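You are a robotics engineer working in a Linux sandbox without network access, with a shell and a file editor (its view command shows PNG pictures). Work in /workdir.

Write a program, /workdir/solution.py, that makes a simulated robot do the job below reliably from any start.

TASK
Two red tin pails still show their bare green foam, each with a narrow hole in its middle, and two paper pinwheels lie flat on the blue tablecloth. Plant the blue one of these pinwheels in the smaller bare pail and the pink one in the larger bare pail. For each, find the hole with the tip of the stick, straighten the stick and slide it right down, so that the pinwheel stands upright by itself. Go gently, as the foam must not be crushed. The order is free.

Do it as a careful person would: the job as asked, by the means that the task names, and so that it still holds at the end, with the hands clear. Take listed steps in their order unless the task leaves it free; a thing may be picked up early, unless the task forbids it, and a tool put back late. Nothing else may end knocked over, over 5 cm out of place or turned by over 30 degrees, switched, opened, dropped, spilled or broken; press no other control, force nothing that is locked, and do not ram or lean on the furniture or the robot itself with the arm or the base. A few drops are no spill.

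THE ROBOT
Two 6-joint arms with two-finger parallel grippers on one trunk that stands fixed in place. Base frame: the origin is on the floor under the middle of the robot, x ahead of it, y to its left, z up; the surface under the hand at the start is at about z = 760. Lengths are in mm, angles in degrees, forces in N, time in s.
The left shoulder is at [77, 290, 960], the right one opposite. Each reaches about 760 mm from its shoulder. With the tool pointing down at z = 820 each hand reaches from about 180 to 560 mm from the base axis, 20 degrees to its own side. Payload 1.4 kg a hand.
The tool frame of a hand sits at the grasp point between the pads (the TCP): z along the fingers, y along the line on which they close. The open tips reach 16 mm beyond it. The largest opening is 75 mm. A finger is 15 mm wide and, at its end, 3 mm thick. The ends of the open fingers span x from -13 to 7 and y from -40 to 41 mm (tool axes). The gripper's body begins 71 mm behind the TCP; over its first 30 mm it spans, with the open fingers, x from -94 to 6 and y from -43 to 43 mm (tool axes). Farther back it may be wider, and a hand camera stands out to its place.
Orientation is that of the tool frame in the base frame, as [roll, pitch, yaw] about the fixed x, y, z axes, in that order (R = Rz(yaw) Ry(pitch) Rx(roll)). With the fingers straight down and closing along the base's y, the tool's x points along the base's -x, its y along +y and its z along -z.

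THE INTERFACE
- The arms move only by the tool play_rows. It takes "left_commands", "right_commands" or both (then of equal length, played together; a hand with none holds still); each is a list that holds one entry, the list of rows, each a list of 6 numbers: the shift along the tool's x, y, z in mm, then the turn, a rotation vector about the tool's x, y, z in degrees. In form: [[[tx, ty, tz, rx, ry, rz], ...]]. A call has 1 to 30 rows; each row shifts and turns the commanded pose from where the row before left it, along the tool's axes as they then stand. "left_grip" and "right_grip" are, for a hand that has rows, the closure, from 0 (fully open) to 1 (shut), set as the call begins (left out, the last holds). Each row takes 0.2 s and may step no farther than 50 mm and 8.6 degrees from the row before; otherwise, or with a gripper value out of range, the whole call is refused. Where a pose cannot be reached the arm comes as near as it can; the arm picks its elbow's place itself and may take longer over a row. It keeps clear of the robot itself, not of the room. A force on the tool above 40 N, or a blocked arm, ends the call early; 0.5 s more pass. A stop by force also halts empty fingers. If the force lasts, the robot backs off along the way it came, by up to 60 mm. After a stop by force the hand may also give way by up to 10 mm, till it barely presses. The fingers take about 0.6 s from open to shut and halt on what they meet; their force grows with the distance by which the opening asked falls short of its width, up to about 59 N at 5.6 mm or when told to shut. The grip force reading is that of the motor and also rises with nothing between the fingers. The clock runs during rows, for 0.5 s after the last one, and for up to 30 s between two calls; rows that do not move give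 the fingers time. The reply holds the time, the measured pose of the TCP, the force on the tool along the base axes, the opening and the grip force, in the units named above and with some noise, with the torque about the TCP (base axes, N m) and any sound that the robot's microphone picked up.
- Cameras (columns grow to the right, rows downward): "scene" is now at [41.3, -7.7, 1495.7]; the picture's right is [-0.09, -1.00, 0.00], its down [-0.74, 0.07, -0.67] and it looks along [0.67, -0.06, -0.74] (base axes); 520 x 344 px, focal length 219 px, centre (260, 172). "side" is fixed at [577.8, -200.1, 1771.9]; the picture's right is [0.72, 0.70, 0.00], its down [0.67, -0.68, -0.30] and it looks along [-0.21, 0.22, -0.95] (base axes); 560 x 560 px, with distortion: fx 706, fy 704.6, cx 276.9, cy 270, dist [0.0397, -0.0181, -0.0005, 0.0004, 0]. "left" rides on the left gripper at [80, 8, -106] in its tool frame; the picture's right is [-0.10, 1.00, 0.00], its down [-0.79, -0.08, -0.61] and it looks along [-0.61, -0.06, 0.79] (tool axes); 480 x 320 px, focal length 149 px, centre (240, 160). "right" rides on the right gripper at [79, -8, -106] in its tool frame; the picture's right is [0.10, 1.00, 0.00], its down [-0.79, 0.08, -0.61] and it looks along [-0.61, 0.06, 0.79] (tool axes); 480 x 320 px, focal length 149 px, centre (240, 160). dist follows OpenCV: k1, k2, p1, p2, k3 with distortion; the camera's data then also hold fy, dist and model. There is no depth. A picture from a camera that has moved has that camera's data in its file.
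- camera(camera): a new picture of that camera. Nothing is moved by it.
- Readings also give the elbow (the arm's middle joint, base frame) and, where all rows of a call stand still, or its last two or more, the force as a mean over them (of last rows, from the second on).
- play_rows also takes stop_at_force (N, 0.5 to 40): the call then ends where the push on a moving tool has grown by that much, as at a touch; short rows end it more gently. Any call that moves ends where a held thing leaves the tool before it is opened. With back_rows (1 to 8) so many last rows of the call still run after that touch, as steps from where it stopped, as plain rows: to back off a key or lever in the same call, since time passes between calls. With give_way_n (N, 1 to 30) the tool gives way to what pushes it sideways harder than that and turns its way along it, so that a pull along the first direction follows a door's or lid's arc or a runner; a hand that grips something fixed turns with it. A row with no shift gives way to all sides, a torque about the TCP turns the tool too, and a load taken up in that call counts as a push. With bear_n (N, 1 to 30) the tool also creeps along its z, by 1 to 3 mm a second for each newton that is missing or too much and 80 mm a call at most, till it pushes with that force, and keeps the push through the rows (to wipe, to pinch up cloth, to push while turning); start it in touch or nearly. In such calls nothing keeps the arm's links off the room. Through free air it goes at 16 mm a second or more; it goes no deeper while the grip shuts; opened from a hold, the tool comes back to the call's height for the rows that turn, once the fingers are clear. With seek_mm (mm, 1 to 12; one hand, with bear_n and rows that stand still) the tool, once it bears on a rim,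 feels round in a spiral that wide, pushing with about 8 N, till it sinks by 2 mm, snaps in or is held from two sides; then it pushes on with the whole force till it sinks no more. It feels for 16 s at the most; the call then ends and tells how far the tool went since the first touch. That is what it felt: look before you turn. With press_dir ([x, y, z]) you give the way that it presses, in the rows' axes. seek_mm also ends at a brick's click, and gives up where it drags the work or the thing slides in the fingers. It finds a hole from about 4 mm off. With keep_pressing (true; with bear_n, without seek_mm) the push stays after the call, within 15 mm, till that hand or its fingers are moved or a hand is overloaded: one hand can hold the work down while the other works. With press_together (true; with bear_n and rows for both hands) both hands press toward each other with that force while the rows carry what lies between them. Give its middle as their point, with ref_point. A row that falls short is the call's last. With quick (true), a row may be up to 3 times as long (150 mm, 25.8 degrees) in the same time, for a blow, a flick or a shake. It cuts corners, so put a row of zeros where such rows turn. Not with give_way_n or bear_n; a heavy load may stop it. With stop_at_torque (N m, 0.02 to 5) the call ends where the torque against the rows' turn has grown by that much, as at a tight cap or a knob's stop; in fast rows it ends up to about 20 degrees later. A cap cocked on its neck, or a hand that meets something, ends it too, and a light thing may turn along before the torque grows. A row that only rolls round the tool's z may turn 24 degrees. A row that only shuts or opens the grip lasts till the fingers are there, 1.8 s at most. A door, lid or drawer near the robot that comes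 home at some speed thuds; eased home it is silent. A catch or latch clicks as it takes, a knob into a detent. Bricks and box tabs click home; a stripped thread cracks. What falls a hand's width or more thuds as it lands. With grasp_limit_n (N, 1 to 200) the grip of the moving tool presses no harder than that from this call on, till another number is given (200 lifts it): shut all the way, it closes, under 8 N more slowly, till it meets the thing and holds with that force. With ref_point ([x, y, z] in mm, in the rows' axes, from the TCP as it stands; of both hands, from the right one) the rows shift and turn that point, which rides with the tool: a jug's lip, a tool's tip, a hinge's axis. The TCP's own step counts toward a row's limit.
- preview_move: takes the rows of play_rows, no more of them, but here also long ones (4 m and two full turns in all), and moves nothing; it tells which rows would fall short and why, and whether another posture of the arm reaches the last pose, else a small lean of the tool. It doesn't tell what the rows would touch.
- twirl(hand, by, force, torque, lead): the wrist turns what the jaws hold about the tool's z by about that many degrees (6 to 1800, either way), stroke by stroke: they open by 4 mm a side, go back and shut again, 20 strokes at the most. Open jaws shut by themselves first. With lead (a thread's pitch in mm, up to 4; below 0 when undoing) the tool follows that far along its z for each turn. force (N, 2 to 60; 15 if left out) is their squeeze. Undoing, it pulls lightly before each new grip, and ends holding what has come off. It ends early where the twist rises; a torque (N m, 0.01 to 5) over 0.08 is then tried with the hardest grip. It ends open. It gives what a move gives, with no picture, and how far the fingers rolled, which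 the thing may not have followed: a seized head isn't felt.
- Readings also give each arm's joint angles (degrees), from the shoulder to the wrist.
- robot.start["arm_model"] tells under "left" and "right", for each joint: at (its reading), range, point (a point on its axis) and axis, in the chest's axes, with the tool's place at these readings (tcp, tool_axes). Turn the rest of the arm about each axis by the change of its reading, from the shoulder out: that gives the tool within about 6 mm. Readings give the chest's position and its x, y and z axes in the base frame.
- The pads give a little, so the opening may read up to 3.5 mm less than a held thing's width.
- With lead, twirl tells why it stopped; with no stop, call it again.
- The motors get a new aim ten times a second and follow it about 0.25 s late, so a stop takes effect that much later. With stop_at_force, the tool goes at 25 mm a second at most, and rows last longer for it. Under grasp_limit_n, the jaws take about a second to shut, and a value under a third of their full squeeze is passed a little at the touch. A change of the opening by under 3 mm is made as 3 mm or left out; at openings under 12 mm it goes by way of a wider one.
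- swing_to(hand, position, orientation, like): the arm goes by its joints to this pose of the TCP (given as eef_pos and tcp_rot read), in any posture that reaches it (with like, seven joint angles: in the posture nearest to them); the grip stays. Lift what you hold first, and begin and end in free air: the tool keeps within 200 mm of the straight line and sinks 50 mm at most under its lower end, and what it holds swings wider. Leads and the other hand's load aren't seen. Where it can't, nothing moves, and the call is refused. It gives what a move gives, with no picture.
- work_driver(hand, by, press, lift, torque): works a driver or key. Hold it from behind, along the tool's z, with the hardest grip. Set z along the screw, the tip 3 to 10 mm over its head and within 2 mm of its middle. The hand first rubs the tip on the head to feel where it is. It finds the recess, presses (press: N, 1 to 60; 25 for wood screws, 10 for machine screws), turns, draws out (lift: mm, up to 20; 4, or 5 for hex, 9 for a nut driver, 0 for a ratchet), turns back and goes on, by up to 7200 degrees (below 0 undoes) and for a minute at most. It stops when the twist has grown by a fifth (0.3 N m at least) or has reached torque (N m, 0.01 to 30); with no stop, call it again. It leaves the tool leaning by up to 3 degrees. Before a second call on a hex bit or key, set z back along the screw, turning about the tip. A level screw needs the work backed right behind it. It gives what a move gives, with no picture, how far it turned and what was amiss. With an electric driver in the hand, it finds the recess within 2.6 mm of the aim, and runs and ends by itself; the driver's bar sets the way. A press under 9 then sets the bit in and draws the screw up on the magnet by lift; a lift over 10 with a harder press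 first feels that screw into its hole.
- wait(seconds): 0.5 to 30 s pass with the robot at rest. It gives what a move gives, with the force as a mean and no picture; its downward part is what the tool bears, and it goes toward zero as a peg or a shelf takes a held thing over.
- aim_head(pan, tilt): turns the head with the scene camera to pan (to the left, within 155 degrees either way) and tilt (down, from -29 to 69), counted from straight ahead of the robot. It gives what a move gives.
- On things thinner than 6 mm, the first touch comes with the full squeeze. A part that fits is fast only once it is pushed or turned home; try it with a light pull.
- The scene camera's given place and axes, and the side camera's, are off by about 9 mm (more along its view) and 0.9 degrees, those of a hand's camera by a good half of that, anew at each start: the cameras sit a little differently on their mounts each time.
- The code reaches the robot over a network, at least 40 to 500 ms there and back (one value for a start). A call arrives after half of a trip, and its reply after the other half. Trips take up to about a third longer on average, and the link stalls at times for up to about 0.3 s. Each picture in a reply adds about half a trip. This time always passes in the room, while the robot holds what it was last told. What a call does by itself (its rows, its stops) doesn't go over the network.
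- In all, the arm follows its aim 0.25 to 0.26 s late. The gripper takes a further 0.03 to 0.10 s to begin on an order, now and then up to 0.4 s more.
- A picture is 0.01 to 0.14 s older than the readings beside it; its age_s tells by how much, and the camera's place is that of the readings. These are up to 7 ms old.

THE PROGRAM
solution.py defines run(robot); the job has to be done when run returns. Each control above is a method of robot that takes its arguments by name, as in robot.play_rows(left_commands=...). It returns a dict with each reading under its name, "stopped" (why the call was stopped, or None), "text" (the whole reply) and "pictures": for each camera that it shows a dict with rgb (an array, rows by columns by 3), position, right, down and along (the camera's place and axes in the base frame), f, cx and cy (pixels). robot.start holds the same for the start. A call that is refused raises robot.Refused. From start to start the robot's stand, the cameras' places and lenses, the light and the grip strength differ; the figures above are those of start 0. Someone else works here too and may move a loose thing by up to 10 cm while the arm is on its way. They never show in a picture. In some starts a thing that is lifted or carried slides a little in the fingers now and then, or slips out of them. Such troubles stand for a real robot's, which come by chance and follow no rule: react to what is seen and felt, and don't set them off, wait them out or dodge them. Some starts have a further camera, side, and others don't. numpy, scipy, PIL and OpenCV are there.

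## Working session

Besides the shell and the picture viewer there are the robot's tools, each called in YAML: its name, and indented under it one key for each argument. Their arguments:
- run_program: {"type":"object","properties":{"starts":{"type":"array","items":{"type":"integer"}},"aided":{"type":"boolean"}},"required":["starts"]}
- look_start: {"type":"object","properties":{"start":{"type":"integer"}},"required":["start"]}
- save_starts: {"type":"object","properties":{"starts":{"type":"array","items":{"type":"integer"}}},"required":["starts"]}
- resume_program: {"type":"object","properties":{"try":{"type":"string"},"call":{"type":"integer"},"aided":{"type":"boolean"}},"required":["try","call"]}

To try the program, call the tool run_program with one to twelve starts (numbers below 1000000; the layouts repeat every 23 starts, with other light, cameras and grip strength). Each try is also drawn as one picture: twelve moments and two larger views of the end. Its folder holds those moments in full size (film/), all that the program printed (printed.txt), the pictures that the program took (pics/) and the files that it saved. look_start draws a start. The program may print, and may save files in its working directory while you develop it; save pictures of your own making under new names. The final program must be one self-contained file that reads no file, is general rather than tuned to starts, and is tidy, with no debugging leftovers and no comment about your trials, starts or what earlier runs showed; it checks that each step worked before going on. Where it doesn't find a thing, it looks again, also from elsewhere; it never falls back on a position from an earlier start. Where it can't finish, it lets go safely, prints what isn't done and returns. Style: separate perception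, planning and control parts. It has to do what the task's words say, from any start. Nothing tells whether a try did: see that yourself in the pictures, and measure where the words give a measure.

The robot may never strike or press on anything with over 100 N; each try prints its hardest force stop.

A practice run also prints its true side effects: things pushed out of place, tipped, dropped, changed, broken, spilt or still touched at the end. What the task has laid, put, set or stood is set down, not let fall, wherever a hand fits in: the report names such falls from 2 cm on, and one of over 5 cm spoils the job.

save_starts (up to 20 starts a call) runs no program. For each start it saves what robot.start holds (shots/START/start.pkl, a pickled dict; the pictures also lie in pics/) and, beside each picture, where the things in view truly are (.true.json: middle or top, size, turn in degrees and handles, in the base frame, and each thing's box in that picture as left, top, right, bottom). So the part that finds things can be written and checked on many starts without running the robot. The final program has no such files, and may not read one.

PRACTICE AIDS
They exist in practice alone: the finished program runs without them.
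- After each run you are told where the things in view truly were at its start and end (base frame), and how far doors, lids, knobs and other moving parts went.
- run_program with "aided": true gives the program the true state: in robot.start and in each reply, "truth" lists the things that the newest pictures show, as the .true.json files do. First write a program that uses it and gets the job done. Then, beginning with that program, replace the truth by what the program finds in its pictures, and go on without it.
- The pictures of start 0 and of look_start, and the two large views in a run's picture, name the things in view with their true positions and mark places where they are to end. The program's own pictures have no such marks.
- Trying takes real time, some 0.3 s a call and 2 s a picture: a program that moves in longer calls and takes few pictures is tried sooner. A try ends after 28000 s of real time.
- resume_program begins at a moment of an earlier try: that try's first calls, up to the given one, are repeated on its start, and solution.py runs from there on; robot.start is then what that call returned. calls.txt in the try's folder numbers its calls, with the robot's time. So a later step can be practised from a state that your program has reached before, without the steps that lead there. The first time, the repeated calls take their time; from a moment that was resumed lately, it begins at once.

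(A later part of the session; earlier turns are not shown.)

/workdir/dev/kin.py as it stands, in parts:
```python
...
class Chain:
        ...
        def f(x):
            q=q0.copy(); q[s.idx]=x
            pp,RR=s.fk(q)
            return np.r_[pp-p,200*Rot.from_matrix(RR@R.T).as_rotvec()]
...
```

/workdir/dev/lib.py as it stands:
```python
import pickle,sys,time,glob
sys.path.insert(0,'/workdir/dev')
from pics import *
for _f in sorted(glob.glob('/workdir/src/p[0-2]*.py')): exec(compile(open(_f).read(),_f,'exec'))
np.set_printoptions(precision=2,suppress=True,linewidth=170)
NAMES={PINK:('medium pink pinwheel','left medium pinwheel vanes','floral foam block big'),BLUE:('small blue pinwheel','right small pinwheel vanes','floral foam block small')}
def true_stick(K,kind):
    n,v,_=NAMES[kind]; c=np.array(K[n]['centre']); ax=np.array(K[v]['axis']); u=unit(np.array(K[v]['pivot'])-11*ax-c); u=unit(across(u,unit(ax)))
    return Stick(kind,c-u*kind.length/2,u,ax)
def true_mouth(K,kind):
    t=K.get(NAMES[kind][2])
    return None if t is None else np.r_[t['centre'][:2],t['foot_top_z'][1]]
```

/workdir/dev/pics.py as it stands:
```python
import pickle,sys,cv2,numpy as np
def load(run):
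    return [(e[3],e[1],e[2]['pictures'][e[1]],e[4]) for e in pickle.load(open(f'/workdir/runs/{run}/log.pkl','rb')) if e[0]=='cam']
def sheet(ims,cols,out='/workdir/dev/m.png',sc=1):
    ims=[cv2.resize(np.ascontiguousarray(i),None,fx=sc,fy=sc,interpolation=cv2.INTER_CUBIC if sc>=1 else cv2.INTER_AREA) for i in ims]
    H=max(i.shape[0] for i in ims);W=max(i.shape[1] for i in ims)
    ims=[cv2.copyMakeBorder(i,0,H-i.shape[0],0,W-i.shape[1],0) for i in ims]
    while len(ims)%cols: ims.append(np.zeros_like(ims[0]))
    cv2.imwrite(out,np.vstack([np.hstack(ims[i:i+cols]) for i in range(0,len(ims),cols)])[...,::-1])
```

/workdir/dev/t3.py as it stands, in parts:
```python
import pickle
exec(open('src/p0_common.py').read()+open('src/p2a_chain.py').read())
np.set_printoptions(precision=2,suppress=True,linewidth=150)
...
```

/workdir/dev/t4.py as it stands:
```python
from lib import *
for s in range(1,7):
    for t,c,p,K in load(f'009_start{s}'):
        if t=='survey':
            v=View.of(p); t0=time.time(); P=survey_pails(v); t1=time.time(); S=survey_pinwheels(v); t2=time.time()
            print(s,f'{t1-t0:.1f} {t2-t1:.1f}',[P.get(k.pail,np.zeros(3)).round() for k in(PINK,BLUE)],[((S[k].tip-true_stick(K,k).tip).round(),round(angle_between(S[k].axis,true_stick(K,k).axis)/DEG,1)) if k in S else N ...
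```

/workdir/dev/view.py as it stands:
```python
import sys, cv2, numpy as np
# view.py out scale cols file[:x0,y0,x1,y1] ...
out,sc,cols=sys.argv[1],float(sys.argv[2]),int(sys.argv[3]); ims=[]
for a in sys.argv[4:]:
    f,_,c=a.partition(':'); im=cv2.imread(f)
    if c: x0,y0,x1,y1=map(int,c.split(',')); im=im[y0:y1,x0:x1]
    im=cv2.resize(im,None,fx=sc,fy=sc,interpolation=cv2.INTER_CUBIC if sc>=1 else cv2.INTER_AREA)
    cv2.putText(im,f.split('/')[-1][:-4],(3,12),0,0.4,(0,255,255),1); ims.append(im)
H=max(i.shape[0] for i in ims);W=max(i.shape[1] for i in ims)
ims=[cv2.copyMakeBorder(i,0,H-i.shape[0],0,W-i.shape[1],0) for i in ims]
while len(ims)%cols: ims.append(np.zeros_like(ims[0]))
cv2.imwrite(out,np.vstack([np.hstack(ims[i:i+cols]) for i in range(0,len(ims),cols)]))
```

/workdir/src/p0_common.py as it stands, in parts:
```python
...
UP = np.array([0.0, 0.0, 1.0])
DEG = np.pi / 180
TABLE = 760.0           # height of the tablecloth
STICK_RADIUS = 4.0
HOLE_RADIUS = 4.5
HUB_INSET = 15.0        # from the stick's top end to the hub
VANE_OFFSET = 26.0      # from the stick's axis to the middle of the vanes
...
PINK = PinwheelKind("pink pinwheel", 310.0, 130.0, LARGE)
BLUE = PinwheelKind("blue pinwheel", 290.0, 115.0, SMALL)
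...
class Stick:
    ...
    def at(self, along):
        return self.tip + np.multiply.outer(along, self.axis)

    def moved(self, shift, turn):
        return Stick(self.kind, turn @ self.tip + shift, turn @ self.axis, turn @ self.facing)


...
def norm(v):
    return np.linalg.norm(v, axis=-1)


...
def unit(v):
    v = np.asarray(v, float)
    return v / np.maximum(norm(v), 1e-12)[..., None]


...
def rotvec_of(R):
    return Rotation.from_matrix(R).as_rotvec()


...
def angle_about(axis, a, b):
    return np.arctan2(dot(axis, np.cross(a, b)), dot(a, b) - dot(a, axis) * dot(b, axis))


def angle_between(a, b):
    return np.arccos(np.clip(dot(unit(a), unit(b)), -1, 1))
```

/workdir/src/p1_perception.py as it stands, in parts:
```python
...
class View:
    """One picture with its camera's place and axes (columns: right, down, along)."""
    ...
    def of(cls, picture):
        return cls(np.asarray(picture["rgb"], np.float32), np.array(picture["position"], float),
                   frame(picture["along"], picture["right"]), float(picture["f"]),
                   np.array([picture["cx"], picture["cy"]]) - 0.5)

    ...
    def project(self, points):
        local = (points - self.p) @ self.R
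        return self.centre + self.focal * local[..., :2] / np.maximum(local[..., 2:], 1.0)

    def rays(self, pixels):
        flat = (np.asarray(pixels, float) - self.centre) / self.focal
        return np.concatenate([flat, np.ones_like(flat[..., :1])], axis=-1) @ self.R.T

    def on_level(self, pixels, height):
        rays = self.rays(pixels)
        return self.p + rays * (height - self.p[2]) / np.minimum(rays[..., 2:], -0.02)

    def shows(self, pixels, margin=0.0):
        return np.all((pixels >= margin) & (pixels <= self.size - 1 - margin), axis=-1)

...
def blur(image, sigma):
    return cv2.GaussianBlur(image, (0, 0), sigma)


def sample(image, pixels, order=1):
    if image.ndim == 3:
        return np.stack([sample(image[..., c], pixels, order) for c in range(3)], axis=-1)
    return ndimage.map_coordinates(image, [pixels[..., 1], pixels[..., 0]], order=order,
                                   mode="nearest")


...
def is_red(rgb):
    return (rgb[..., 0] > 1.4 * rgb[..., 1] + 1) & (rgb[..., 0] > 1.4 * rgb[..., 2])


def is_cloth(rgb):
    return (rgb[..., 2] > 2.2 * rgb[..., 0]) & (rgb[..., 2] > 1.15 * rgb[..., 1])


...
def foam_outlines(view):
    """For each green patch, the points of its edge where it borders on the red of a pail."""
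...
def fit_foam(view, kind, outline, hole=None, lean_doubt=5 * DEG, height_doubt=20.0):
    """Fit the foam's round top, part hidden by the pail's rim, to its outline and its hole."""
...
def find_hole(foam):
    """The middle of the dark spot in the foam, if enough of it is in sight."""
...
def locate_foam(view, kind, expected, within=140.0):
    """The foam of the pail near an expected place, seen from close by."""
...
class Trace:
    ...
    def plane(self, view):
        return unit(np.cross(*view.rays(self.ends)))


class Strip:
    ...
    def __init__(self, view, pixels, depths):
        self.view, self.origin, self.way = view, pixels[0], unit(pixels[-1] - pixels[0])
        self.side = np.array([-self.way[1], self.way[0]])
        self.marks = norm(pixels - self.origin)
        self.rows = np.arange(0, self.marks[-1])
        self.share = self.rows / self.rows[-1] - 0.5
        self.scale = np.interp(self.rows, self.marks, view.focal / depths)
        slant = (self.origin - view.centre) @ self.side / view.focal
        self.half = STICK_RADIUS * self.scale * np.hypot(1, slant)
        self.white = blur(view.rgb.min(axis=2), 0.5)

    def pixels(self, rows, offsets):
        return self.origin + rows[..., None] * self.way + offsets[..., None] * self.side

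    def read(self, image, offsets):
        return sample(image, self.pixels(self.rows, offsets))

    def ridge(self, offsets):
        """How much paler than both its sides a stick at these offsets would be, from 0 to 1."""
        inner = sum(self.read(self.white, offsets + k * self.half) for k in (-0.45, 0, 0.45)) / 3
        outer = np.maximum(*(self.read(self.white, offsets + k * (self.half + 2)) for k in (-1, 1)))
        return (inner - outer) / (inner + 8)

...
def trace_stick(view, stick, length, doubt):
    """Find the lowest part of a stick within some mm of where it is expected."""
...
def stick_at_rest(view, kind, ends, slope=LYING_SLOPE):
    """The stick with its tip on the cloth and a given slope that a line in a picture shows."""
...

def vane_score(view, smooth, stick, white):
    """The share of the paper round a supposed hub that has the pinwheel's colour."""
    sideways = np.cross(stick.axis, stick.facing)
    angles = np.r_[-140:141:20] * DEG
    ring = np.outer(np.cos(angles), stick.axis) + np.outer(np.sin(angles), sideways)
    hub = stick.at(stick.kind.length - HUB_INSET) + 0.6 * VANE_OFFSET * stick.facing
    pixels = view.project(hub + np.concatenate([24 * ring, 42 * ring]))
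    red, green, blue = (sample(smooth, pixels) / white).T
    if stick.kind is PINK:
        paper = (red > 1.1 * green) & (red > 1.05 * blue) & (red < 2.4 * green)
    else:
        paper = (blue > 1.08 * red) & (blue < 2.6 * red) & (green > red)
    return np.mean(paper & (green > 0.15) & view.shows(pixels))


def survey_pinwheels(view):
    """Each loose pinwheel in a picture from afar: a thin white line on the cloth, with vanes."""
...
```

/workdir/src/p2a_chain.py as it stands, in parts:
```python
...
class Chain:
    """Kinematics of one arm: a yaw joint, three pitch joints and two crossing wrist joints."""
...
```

View /workdir/dev/m.png

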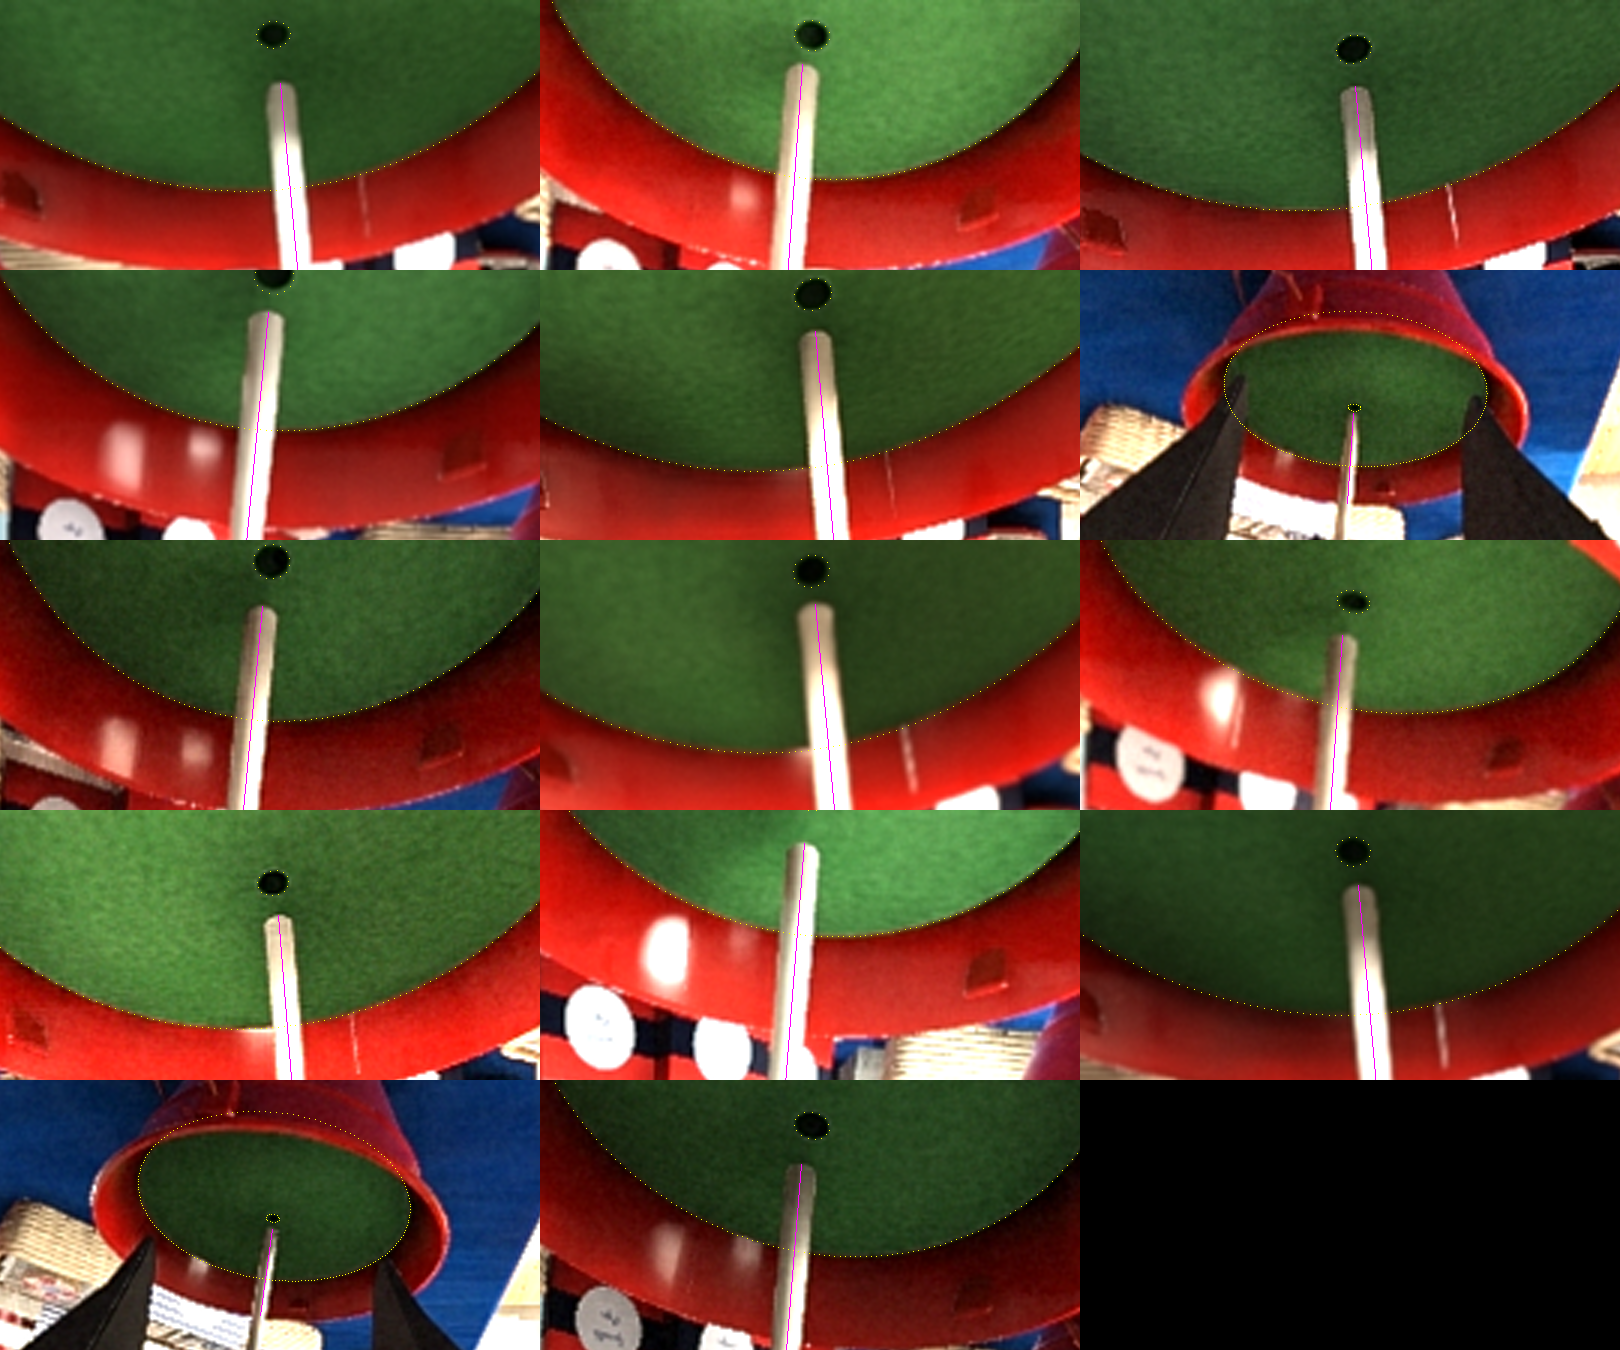

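```bash
cd /workdir/dev; python3 - <<'E'
from lib import *
st=pickle.load(open('/workdir/shots/0/start.pkl','rb'))
for side in('left','right'):
    c=Chain(st,side); print(side,(c.points-c.tool.p)@c.tool.R,c.axes@c.tool.R,c.limits/DEG,c.lens,sep='\n')
    print(c.points)
E
ls ../runs/005_start0/film ../runs/009_start3/film; python3 view.py m.png 2 2 ../runs/005_start0/pics/023_side.png:100,120,480,440 ../runs/005_start0/pics/022_scene.png:70,20,450,340
```

```text
left
[[ 246.42  162.88   94.48]
 [ 228.73  153.12   53.67]
 [ 173.05  122.87 -202.65]
 [ -44.17    0.28 -240.34]
 [ -78.39  -19.41 -166.36]
 [ -44.      0.09 -131.03]]
[[ 0.01 -0.    1.  ]
 [-0.49  0.87  0.  ]
 [-0.49  0.87  0.  ]
 [-0.49  0.87  0.  ]
 [-0.87 -0.49  0.  ]
 [ 0.   -0.   -1.  ]]
[[-148.  173.]
 [ -88.  118.]
 [   2.  175.]
 [ -88.   88.]
 [   2.  178.]
 [-118.  118.]]
[  79.61    8.42 -107.17]
[[  59.86  299.89  919.1 ]
 [  77.26  289.98  960.  ]
 [ 131.25  259.07 1216.6 ]
 [ 347.73  135.53 1255.4 ]
 [ 382.32  115.82 1181.6 ]
 [ 348.23  135.53 1146.1 ]]
right
[[ 229.82 -136.39   94.46]
 [ 211.91 -127.2    53.63]
 [ 180.77 -109.71 -207.95]
 [ -43.81    0.58 -240.32]
 [ -79.48   17.37 -166.29]
 [ -44.05    0.07 -131.02]]
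[[ 0.    0.01 -1.  ]
 [ 0.44  0.9   0.01]
 [ 0.44  0.9   0.01]
 [ 0.44  0.9   0.01]
 [ 0.9  -0.44 -0.  ]
 [-0.    0.    1.  ]]
[[-148.  173.]
 [ -88.  118.]
 [   2.  175.]
 [ -88.   88.]
 [   2.  178.]
 [-118.  118.]]
[  79.23   -7.07 -106.03]
[[  59.74 -300.11  919.1 ]
 [  77.64 -291.22  960.  ]
 [ 108.84 -275.82 1221.7 ]
 [ 333.17 -165.27 1254.9 ]
 [ 368.77 -147.77 1181.  ]
 [ 333.37 -164.87 1145.6 ]]
../runs/005_start0/film:
00_0s.png
01_7s.png
02_16s.png
03_23s.png
04_29s.png
05_32s.png
06_44s.png
07_50s.png
08_61s.png
09_67s.png
10_96s.png
11_96s.png

../runs/009_start3/film:
00_0s.png
01_10s.png
02_25s.png
03_30s.png
04_42s.png
05_54s.png
06_58s.png
07_70s.png
08_79s.png
09_92s.png
10_104s.png
11_107s.png[ WARN:0@0.004] global loadsave.cpp:275 findDecoder imread_('../runs/005_start0/pics/023_side.png'): can't open/read file: check file path/integrity
Traceback (most recent call last):
  File "/workdir/dev/view.py", line 6, in <module>
    if c: x0,y0,x1,y1=map(int,c.split(',')); im=im[y0:y1,x0:x1]
                                                ~~^^^^^^^^^^^^^
TypeError: 'NoneType' object is not subscriptable
```

View /workdir/runs/009_start3/film.png

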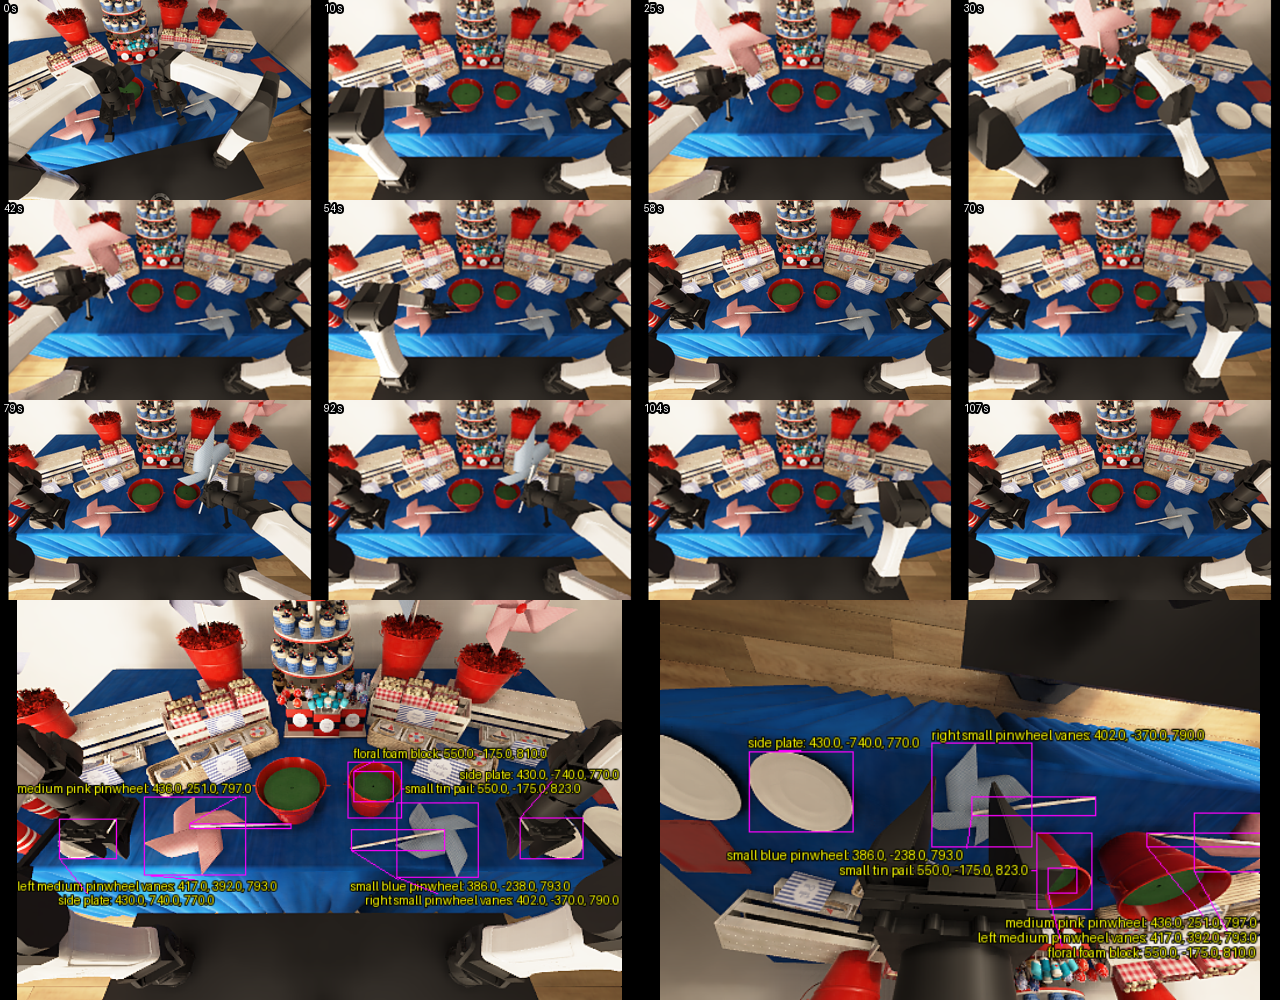

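```bash
cd /workdir/dev; python3 - <<'E'
from lib import *
for s in range(1,7):
    n=0; out=[]
    for t,c,p,K in load(f'009_start{s}'):
        if t=='survey': n+=1
        if t in('hov10','hov25'):
            kind=PINK if n==1 else BLUE; own=(c=='left')==(kind is PINK)
            if not own and not (kind is PINK and s in(3,6)): continue
            v=View.of(p); m=true_mouth(K,kind); f=locate_foam(v,kind.pail,m)
            if f is None: out.append('none'); continue
            o=sorted(foam_outlines(v),key=lambda o:angle_between(v.rays(o.mean(0)),m-v.p))[0]
            f0=fit_foam(v,kind.pail,o); h=find_hole(f0)
            ts=true_stick(K,kind); tr=trace_stick(f.view,ts.moved(f.mouth-m,np.eye(3)),70,10); nn=tr.plane(f.view)
            print(s,t,c,own,len(o),None if h is None else (f0.view.project(f0.mouth)-h,'mm lat',round(float(nn@((f0.view.R@f.view.R.T).T@(f0.mouth-v.p)-(f.mouth-v.p))),2)),rotvec_of(f.view.R@v.R.T)[:2]/DEG,f.mouth-m,'lat',round(nn@(f.mouth-v.p),2),round(-nn@(ts.tip-m-ts.axis*(ts.tip-m)[2]),2),'tilt',round(nn[2]/DEG,1),'res',round(nn@ts.axis/DEG,1))
E
```

```text
1 hov25 left True 184 None [ 0.9  -1.28] [ 7.98 -6.69 -4.45] lat 1.76 1.73 tilt -1.6 res -0.1
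1 hov10 left True 221 (array([0.13, 1.27]), 'mm lat', 0.01) [ 0.97 -1.01] [ 6.33 -6.32 -5.2 ] lat 0.56 0.74 tilt -1.5 res 0.2
1 hov25 right True 133 None [-2.28  1.5 ] [-0.62 -3.05  3.86] lat -3.93 -2.99 tilt 3.1 res 2.3
1 hov10 right True 178 (array([0.29, 0.67]), 'mm lat', -0.25) [-2.55  1.64] [-1.57 -2.51  3.51] lat -1.88 -1.03 tilt 2.1 res 1.4
2 hov25 left True 192 None [ 3.23 -0.64] [-6.23 -3.11  4.31] lat 1.07 0.26 tilt -3.8 res -0.3
2 hov10 left True 245 (array([-0.28,  0.57]), 'mm lat', 0.24) [ 3.14 -0.75] [-4.74 -2.84  4.76] lat -0.33 -0.71 tilt -3.7 res -0.2
2 hov25 right True 117 None [ 1.04 -0.58] [9.26 0.14 0.29] lat 0.11 0.23 tilt -1.7 res 0.1
2 hov10 right True 176 None [ 0.76 -0.39] [ 8.24 -0.57 -0.01] lat -0.56 1.11 tilt -0.7 res 1.2
3 hov25 left True 173 None [ 2.48 -0.96] [3.44 1.9  0.52] lat 4.24 4.32 tilt -3.2 res -0.2
3 hov25 right False 150 (array([-0.16,  0.08]), 'mm lat', 0.23) [-5.98  1.83] [-2.34  7.75 -9.39] lat 2.55 0.48 tilt -2.9 res -0.6
3 hov10 left True 239 (array([-0.09,  0.52]), 'mm lat', 0.1) [ 2.64 -0.85] [2.42 2.39 0.59] lat -0.2 -1.04 tilt -2.7 res -0.1
3 hov10 right False 149 (array([0.07, 0.07]), 'mm lat', -0.11) [-5.51  1.63] [-1.78  8.27 -6.07] lat -0.33 -0.7 tilt -0.6 res 1.5
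3 hov25 right True 138 None [-3.01  3.43] [ 0.81 10.55  6.31] lat -5.54 -5.39 tilt 0.9 res 1.1
3 hov10 right True 177 (array([-0.12,  0.25]), 'mm lat', 0.06) [-3.47  3.74] [-1.    9.28  5.17] lat -1.24 -0.58 tilt 0.9 res 1.1
4 hov25 left True 175 None [4.54 0.76] [ 0.43 -5.83  7.76] lat 3.75 4.15 tilt -4.2 res -0.8
4 hov10 left True 233 (array([0.74, 0.73]), 'mm lat', -0.46) [4.23 1.48] [-2.07 -7.31  6.37] lat 0.26 -0.25 tilt -3.3 res 0.0
4 hov25 right True 131 None [-0.47 -6.55] [14.61  1.29 -9.12] lat -4.64 -5.51 tilt 3.8 res -0.5
4 hov10 right True 181 (array([-0.25,  0.39]), 'mm lat', 0.13) [-1.22 -6.11] [ 10.69  -2.28 -10.35] lat -2.24 -1.4 tilt 5.5 res 1.6
5 hov25 left True 182 None [1.55 2.1 ] [ 7.76 -9.63  3.08] lat 2.31 2.15 tilt -1.1 res 0.3
5 hov10 left True 232 (array([-0.06,  0.15]), 'mm lat', 0.06) [1.73 2.17] [ 7.21 -9.15  2.91] lat 0.8 0.42 tilt -1.4 res -0.0
5 hov25 right True 101 None [ 2.82 -4.98] [ 7.76 -2.13 -9.22] lat -1.66 -2.53 tilt -0.0 res -0.9
5 hov10 right True 155 None [ 2.34 -5.09] [ 6.95 -4.   -8.86] lat -1.14 -1.74 tilt 1.1 res 0.2
6 hov25 left True 173 None [-0.04  0.49] [  6.84 -10.     3.3 ] lat 1.03 -0.33 tilt -0.3 res -0.7
6 hov25 right False 186 (array([-0.11,  0.13]), 'mm lat', 0.1) [-1.07 -3.18] [13.34 -4.7  -6.43] lat 4.23 -1.54 tilt -4.2 res -3.1
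6 hov10 left True 232 (array([-0.09,  0.65]), 'mm lat', 0.12) [0.2  1.32] [ 2.66 -8.67  1.55] lat 0.57 1.11 tilt 0.0 res 0.1
6 hov10 right False 184 (array([-0.1 , -0.06]), 'mm lat', 0.11) [-0.87 -3.34] [13.8  -4.09 -5.05] lat 0.84 0.75 tilt -0.6 res 0.6
6 hov25 right True 131 None [-2.27 -3.29] [ 8.91  0.23 -1.77] lat -5.44 -6.53 tilt 3.0 res -0.1
6 hov10 right True 178 (array([-0.07, -0.14]), 'mm lat', 0.06) [-2.39 -3.15] [ 8.5   0.66 -2.38] lat -1.72 -0.75 tilt 4.0 res 1.2
```

```bash
cd /workdir/dev; python3 t4.py | cut -c1-230 | sed 's/array//g; s/np.float64//g'; python3 - <<'E'
from lib import *
ims=[]
for s in (1,2,4,5):
    t,c,p,K=load(f'009_start{s}')[0]; v=View.of(p); S=survey_pinwheels(v)
    im=cv2.resize(p['rgb'],None,fx=3,fy=3,interpolation=cv2.INTER_CUBIC)
    for k,st in S.items():
        for a in (0,k.length): cv2.circle(im,tuple(((v.project(st.at(float(a)))+.5)*3).astype(int).tolist()),6,(255,255,0) if k is PINK else (0,255,0),1)
    ims.append(im[3*130:3*260,3*90:3*430])
sheet(ims,1)
E
```

```text
1 0.2 0.5 [([627.,  88., 875.]), ([ 657., -182.,  856.])] [(([  4., -55.,  -6.]), (0.3)), (([ 4., -7., -3.]), (0.3))]
1 0.2 0.5 [([629.,  88., 874.]), ([ 657., -183.,  856.])] [(([  5., -33.,  -5.]), (0.5)), (([ 4., -7., -3.]), (0.3))]
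1 0.2 0.7 [([626.,  87., 875.]), ([ 657., -182.,  856.])] [(([  5., -43.,  -5.]), (0.4)), (([ 3., -6., -4.]), (0.7))]
2 0.2 1.1 [([576.,  80., 871.]), ([ 597., -183.,  855.])] [(([  0., -11.,  -6.]), (0.5)), (([-1., -8., -3.]), (0.5))]
2 0.2 1.4 [([575.,  81., 871.]), ([ 597., -183.,  855.])] [(([1476.,   83.,   -6.]), (139.2)), (([-1., -8., -3.]), (0.5))]
2 0.2 1.1 [([577.,  81., 871.]), ([ 598., -183.,  855.])] [(([ -2., -12.,  -6.]), (0.7)), (([  8., -65.,  -3.]), (0.5))]
3 0.2 0.7 [([506.,  87., 873.]), ([ 528., -178.,  856.])] [(([-18., -24.,  -6.]), (0.7)), (([-21.,  -3.,  -3.]), (0.4))]
3 0.2 1.1 [([506.,  87., 873.]), ([ 528., -178.,  856.])] [(([-18.,  -1.,  -6.]), (0.6)), (([-21.,  -3.,  -3.]), (0.3))]
3 0.2 0.9 [([506.,  87., 873.]), ([ 528., -178.,  856.])] [(([-20.,  -6.,  -6.]), (0.9)), (([-21.,  -3.,  -3.]), (0.3))]
4 0.2 1.2 [([607.,  92., 870.]), ([ 626., -161.,  854.])] [(([-12., -39.,  -6.]), (0.0)), (([859., 575.,  -3.]), (131.2))]
4 0.2 1.5 [([607.,  91., 870.]), ([ 626., -162.,  854.])] [(([-3., 14., -5.]), (5.7)), (([-10.,  11.,  -3.]), (0.4))]
4 0.2 1.5 [([607.,  92., 870.]), ([ 626., -161.,  854.])] [(([-4.,  3., -5.]), (3.9)), (([-10.,  11.,  -3.]), (0.4))]
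5 0.2 1.2 [([564.,  89., 873.]), ([ 588., -178.,  856.])] [(([ -8., -40.,  -6.]), (0.1)), (([-108.,  766.,   -3.]), (27.6))]
5 0.2 1.4 [([564.,  89., 873.]), ([ 588., -178.,  856.])] [(([ -9., -40.,  -6.]), (0.2)), (([-106.,  773.,   -3.]), (27.4))]
5 0.2 1.4 [([565.,  89., 873.]), ([ 588., -178.,  856.])] [(([-8., -1., -6.]), (0.3)), (([-105.,  791.,   -3.]), (24.9))]
6 0.2 1.4 [([521.,  85., 874.]), ([ 543., -179.,  856.])] [(([-2., -2., -6.]), (1.5)), (([-4., -2., -3.]), (0.5))]
6 0.2 1.4 [([522.,  86., 874.]), ([ 543., -179.,  856.])] [(([-2., -3., -5.]), (1.1)), (([-5., -2., -3.]), (0.4))]
6 0.2 1.4 [([522.,  86., 874.]), ([ 543., -179.,  856.])] [(([-3., -3., -5.]), (1.9)), (([-4., -3., -3.]), (0.4))]
```

View /workdir/dev/m.png

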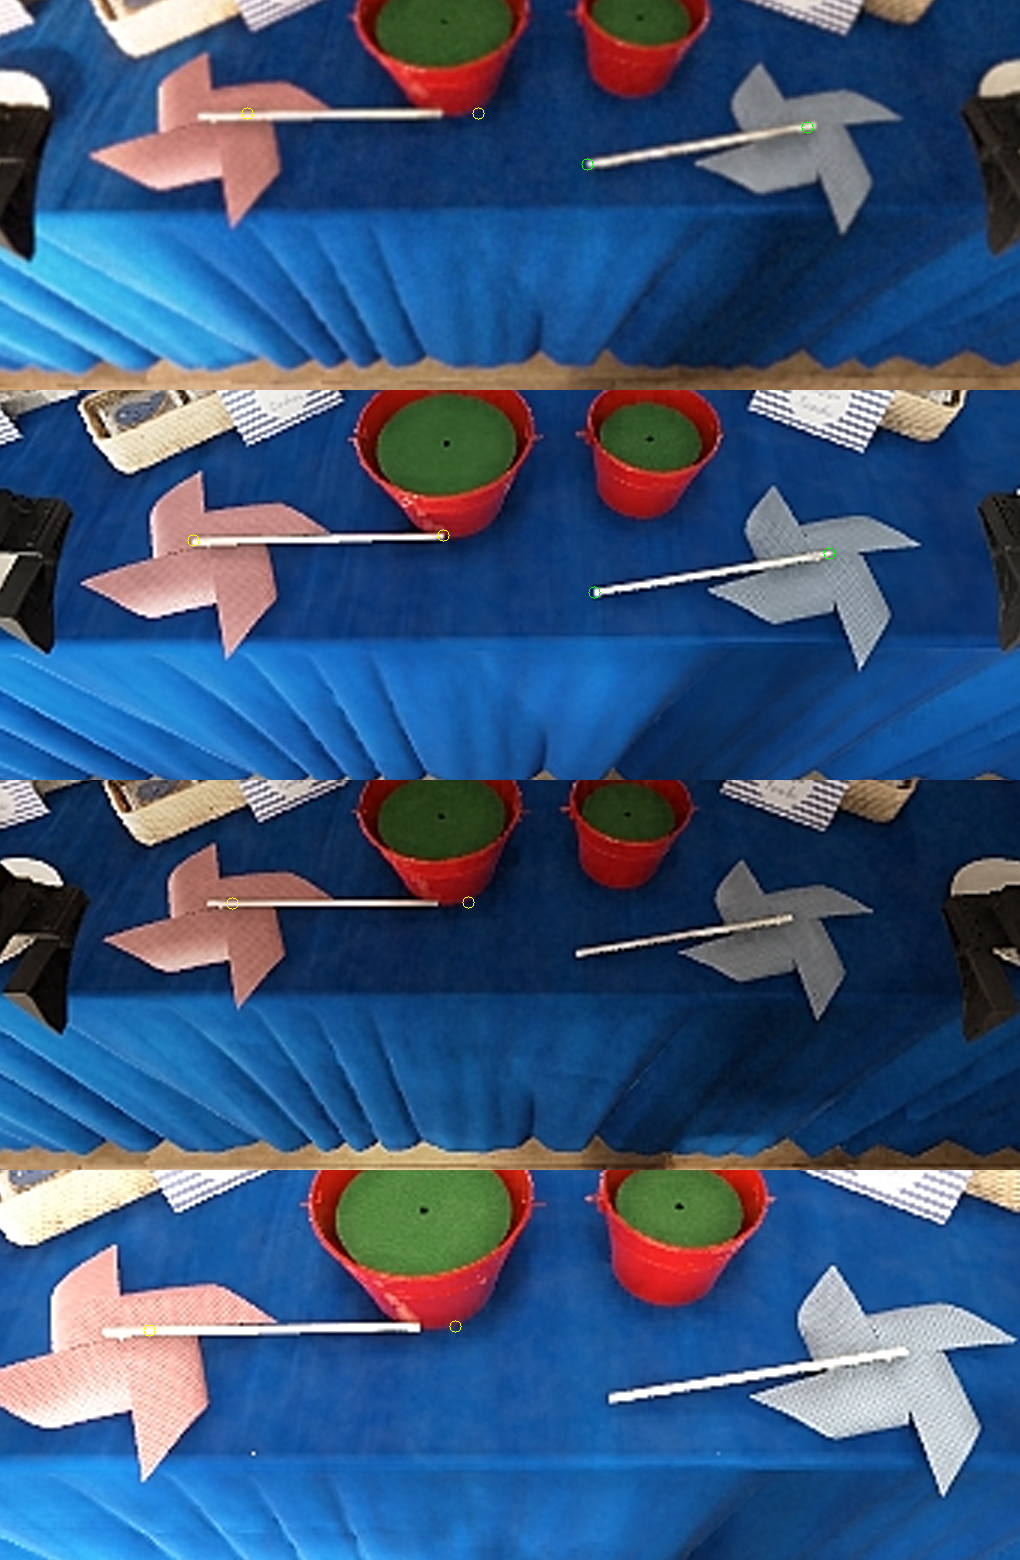

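```bash
cd /workdir; python3 - <<'E'
s=open('src/p1_perception.py').read()
s=s.replace('''        self.white = blur(view.rgb.min(axis=2), 0.5)

    def pixels''','''        self.white = blur(view.rgb.min(axis=2), 0.5)
        self.grey = np.clip(4 * self.white / (blur(view.rgb.max(axis=2), 0.5) + 1) - 1.2, 0, 1)

    def pixels''')
s=s.replace('''        return (inner - outer) / (inner + 8)''','''        return (inner - outer) / (inner + 12) * self.read(self.grey, offsets)''')
a=s.index('def vane_score')
s=s[:a]+'''def likeness(view, smooth, stick, white):
    """How well a picture bears out a pinwheel: paper of its colour round the hub, cloth beyond."""
    sideways = np.cross(stick.axis, stick.facing)
    angles = np.r_[-140:141:20] * DEG
    ring = np.outer(np.cos(angles), stick.axis) + np.outer(np.sin(angles), sideways)
    hub = stick.at(stick.kind.length - HUB_INSET) + 0.6 * VANE_OFFSET * stick.facing
    pixels = view.project(hub + np.concatenate([24 * ring, 42 * ring]))
    red, green, blue = (sample(smooth, pixels) / white).T
    if stick.kind is PINK:
        paper = (red > 1.1 * green) & (red > 1.05 * blue) & (red < 2.4 * green)
    else:
        paper = (blue > 1.03 * red) & (blue < 2.4 * red) & (green > red)
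    paper = np.mean(paper & (green > 0.15) & view.shows(pixels))
    beyond = sample(smooth, view.project(hub + 1.15 * stick.kind.vane_radius * ring))
    return paper + 0.4 * np.mean(is_cloth(beyond) | is_red(beyond))


def survey_pinwheels(view):
    """Each loose pinwheel in a picture from afar: a thin white line on the cloth, with vanes."""
    white = view.rgb.min(axis=2)
    width = 2 * int(10 * view.focal / (view.p[2] - TABLE)) + 1
    ground = cv2.morphologyEx(white, cv2.MORPH_OPEN, np.ones((max(width, 5),) * 2))
    thin = (white - ground > 0.5 * white) & (white - ground > 0.25 * np.percentile(white, 90))
    smooth = blur(view.rgb, 0.8)
    lines = cv2.HoughLinesP(thin.astype(np.uint8), 1, DEG, 12, minLineLength=14, maxLineGap=2)
    found = {}
    for line in [] if lines is None else lines.reshape(-1, 2, 2).astype(float):
        way = unit(line[1] - line[0])
        on_line = line[0] + np.outer(np.linspace(0, 1, 12), line[1] - line[0])
        beside = sample(smooth, on_line + np.outer([-width, width], [-way[1], way[0]])[:, None])
        too_far = norm(view.on_level(line, TABLE)[:, :2]).max() > WORK_RADIUS
        if too_far or np.mean(is_cloth(beside) | is_red(beside)) < 0.5:
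            continue
        tint = unit(np.median(sample(view.rgb, on_line), axis=0)) * 400
        for ends in (line, line[::-1]):
            rough = stick_at_rest(view, PINK, ends)
            trace = trace_stick(view, rough.moved(-60 * rough.axis), length=200, doubt=10)
            for kind in (PINK, BLUE) if trace else ():
                stick = stick_at_rest(view, kind, trace.ends)
                score = 0.3 * trace.cover + max(
                    likeness(view, smooth, stick.moved(-hidden * stick.axis), tint) - 0.003 * hidden
                    for hidden in (0, 20, 40))
                if score > max(0.9, found.get(kind, (0,))[0]):
                    found[kind] = (score, stick)
    return {kind: stick for kind, (_, stick) in found.items()}


'''
open('src/p1_perception.py','w').write(s)
s=open('src/p0_common.py').read()
s=s.replace('def moved(self, shift, turn):','def moved(self, shift, turn=np.eye(3)):')
s=s.replace('STICK_RADIUS = 4.0','WORK_RADIUS = 950.0     # about the base, beyond which nothing is looked for\nSTICK_RADIUS = 4.0')
open('src/p0_common.py','w').write(s)
E
cd dev; python3 t4.py | cut -c1-230 | sed 's/array//g; s/np.float64//g' | cut -d']' -f4-; python3 - <<'E'
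from lib import *
# hand-camera looks at the lying stick
for s in range(1,7):
    n=0; 
    for t,c,p,K in load(f'009_start{s}'):
        if t=='survey': n+=1; out=[]
        if t in('h1','h2','near','at'):
            kind=PINK if n==1 else BLUE; v=View.of(p); ts=true_stick(K,kind)
            tr=trace_stick(v,ts.moved(np.array([10.,-10,0])),130,30)
            st=stick_at_rest(v,kind,tr.ends); e=st.at(100.)-ts.at(100.); sd=np.cross(ts.axis,ts.facing)
            out.append(f"{t} {tr.cover:.1f} al{e@ts.axis:5.1f} lat{e@sd:5.1f} h{-e@ts.facing:4.1f} a{angle_about(UP,ts.axis,st.axis)/DEG:4.1f}")
            if t=='h1':
                S=survey_pinwheels(v); out.append(str({k.name[:4]:int(norm(x.tip-true_stick(K,k).tip)) for k,x in S.items()}))
            if t=='at': print(s,c,' | '.join(out))
E
```

```text
 [(([ 2., -3., -6.]), (1.0)), (([ 4., -7., -3.]), (0.3))]
 [(([ 3., -4., -5.]), (1.2)), (([ 4., -7., -3.]), (0.3))]
 [(([ 4., -4., -5.]), (1.0)), (([ 3., -6., -4.]), (0.7))]
 [(([ -1., -11.,  -6.]), (0.3)), (([-1., -8., -3.]), (0.5))]
 [(([ -3., -12.,  -6.]), (0.4)), (([-1., -8., -3.]), (0.5))]
 [(([ -3., -12.,  -6.]), (0.3)), (([  8., -65.,  -3.]), (0.5))]
 [(([-15.,   7.,  -6.]), (1.4)), (([-21.,  -3.,  -3.]), (0.4))]
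 [(([-16.,   0.,  -6.]), (1.2)), (([-21.,  -3.,  -3.]), (0.3))]
 [(([-19.,  -2.,  -6.]), (0.2)), (([-20.,  -3.,  -3.]), (0.5))]
 [(([-14.,   3.,  -6.]), (1.1)), (([-10.,  11.,  -3.]), (0.4))]
 [(([-8.,  2., -5.]), (3.7)), (([-10.,  11.,  -3.]), (0.4))]
 [(([-12.,   1.,  -5.]), (0.5)), (([-10.,  11.,  -3.]), (0.4))]
 [(([-9., -1., -6.]), (0.1)), (([-11.,  -3.,  -3.]), (0.3))]
 [(([-7., -1., -6.]), (0.8)), (([-11.,  -3.,  -3.]), (0.3))]
 [(([-9., -1., -6.]), (0.2)), (([ -3., -52.,  -3.]), (0.3))]
 [(([-2., -2., -6.]), (1.7)), (([  1., -33.,  -3.]), (0.5))]
 [(([-3., -3., -5.]), (1.4)), (([-5., -2., -3.]), (0.4))]
 [(([-4., -3., -5.]), (2.1)), (([  2., -34.,  -3.]), (0.6))]
1 left h1 0.8 al -3.3 lat -6.3 h-4.8 a-1.6 | {'pink': 17} | h2 0.9 al -3.2 lat -5.6 h-4.8 a 1.4 | near 0.9 al -4.7 lat -8.4 h-4.5 a-0.9 | at 0.9 al -5.5 lat -8.7 h-4.3 a-0.3
1 right h1 1.1 al -6.5 lat  7.2 h-2.0 a-2.7 | {'blue': 13} | h2 1.1 al -5.0 lat  7.0 h-2.3 a-2.7 | near 1.1 al -7.3 lat  2.0 h-1.8 a-2.6 | at 1.1 al -7.8 lat -0.4 h-1.7 a-2.6
2 left h1 0.8 al  4.7 lat -7.1 h-6.2 a 1.0 | {'pink': 12, 'blue': 416} | h2 0.8 al  7.9 lat -7.6 h-6.8 a 1.2 | near 0.8 al  0.3 lat -8.6 h-5.4 a 1.6 | at 0.8 al -2.1 lat -8.7 h-4.9 a 2.1
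2 right h1 1.2 al-13.5 lat  0.6 h-0.7 a 1.2 | {'blue': 13, 'pink': 588} | h2 1.2 al-13.5 lat  1.2 h-0.7 a 1.1 | near 1.1 al -7.9 lat  0.9 h-1.7 a 1.6 | at 1.1 al -5.9 lat  1.7 h-2.1 a 1.7
3 left h1 1.0 al-17.4 lat -1.0 h-2.5 a 0.2 | {'pink': 22, 'blue': 408} | h2 1.0 al-17.5 lat -2.3 h-2.4 a 2.6 | near 0.9 al-12.8 lat -0.1 h-3.3 a 0.1 | at 0.9 al-10.0 lat  0.1 h-3.8 a-0.2
3 right h1 1.1 al -7.9 lat 18.5 h-1.8 a-2.4 | {'blue': 24} | h2 1.1 al -8.1 lat 16.7 h-1.7 a-3.0 | near 1.1 al -8.2 lat  8.2 h-1.7 a-2.2 | at 1.1 al -7.7 lat  4.7 h-1.8 a-2.2
4 left h1 0.8 al  2.5 lat-12.7 h-5.6 a-0.2 | {'pink': 42} | h2 0.8 al  4.3 lat-14.5 h-5.9 a-0.6 | near 0.8 al -3.1 lat -8.2 h-4.7 a 0.7 | at 0.9 al -5.2 lat -4.5 h-4.5 a 1.9
4 right h1 1.1 al -7.6 lat-13.4 h-1.7 a-0.8 | {'blue': 13, 'pink': 372} | h2 1.1 al -3.3 lat-12.2 h-2.5 a-0.6 | near 1.1 al -1.1 lat -2.2 h-2.9 a-0.1 | at 1.1 al  1.0 lat  1.2 h-3.4 a-0.5
5 left h1 0.7 al  6.2 lat -6.9 h-6.5 a 1.9 | {'pink': 38} | h2 0.8 al  6.7 lat -5.9 h-6.6 a 1.3 | near 0.8 al  1.8 lat -3.7 h-5.8 a-0.2 | at 0.8 al -1.2 lat -0.8 h-5.4 a 0.9
5 right h1 1.2 al-13.1 lat-21.4 h-0.6 a 3.1 | {'blue': 40, 'pink': 218} | h2 1.2 al-12.4 lat-18.5 h-0.8 a 3.2 | near 1.2 al-10.2 lat -8.0 h-1.2 a 3.2 | at 1.2 al -9.4 lat -3.0 h-1.4 a 3.1
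6 left h1 0.9 al-10.6 lat-14.3 h-3.2 a-3.6 | {'pink': 28} | h2 0.9 al-11.9 lat-14.9 h-2.9 a-2.8 | near 0.9 al -9.7 lat-10.9 h-3.5 a-2.8 | at 0.9 al -9.4 lat-10.3 h-3.6 a-2.8
6 right h1 1.1 al-10.4 lat -1.8 h-1.2 a-2.6 | {'blue': 10} | h2 1.1 al -6.1 lat -2.4 h-2.0 a-2.7 | near 1.1 al -4.0 lat  0.0 h-2.4 a-2.0 | at 1.1 al -2.1 lat  0.7 h-2.8 a-2.0
```

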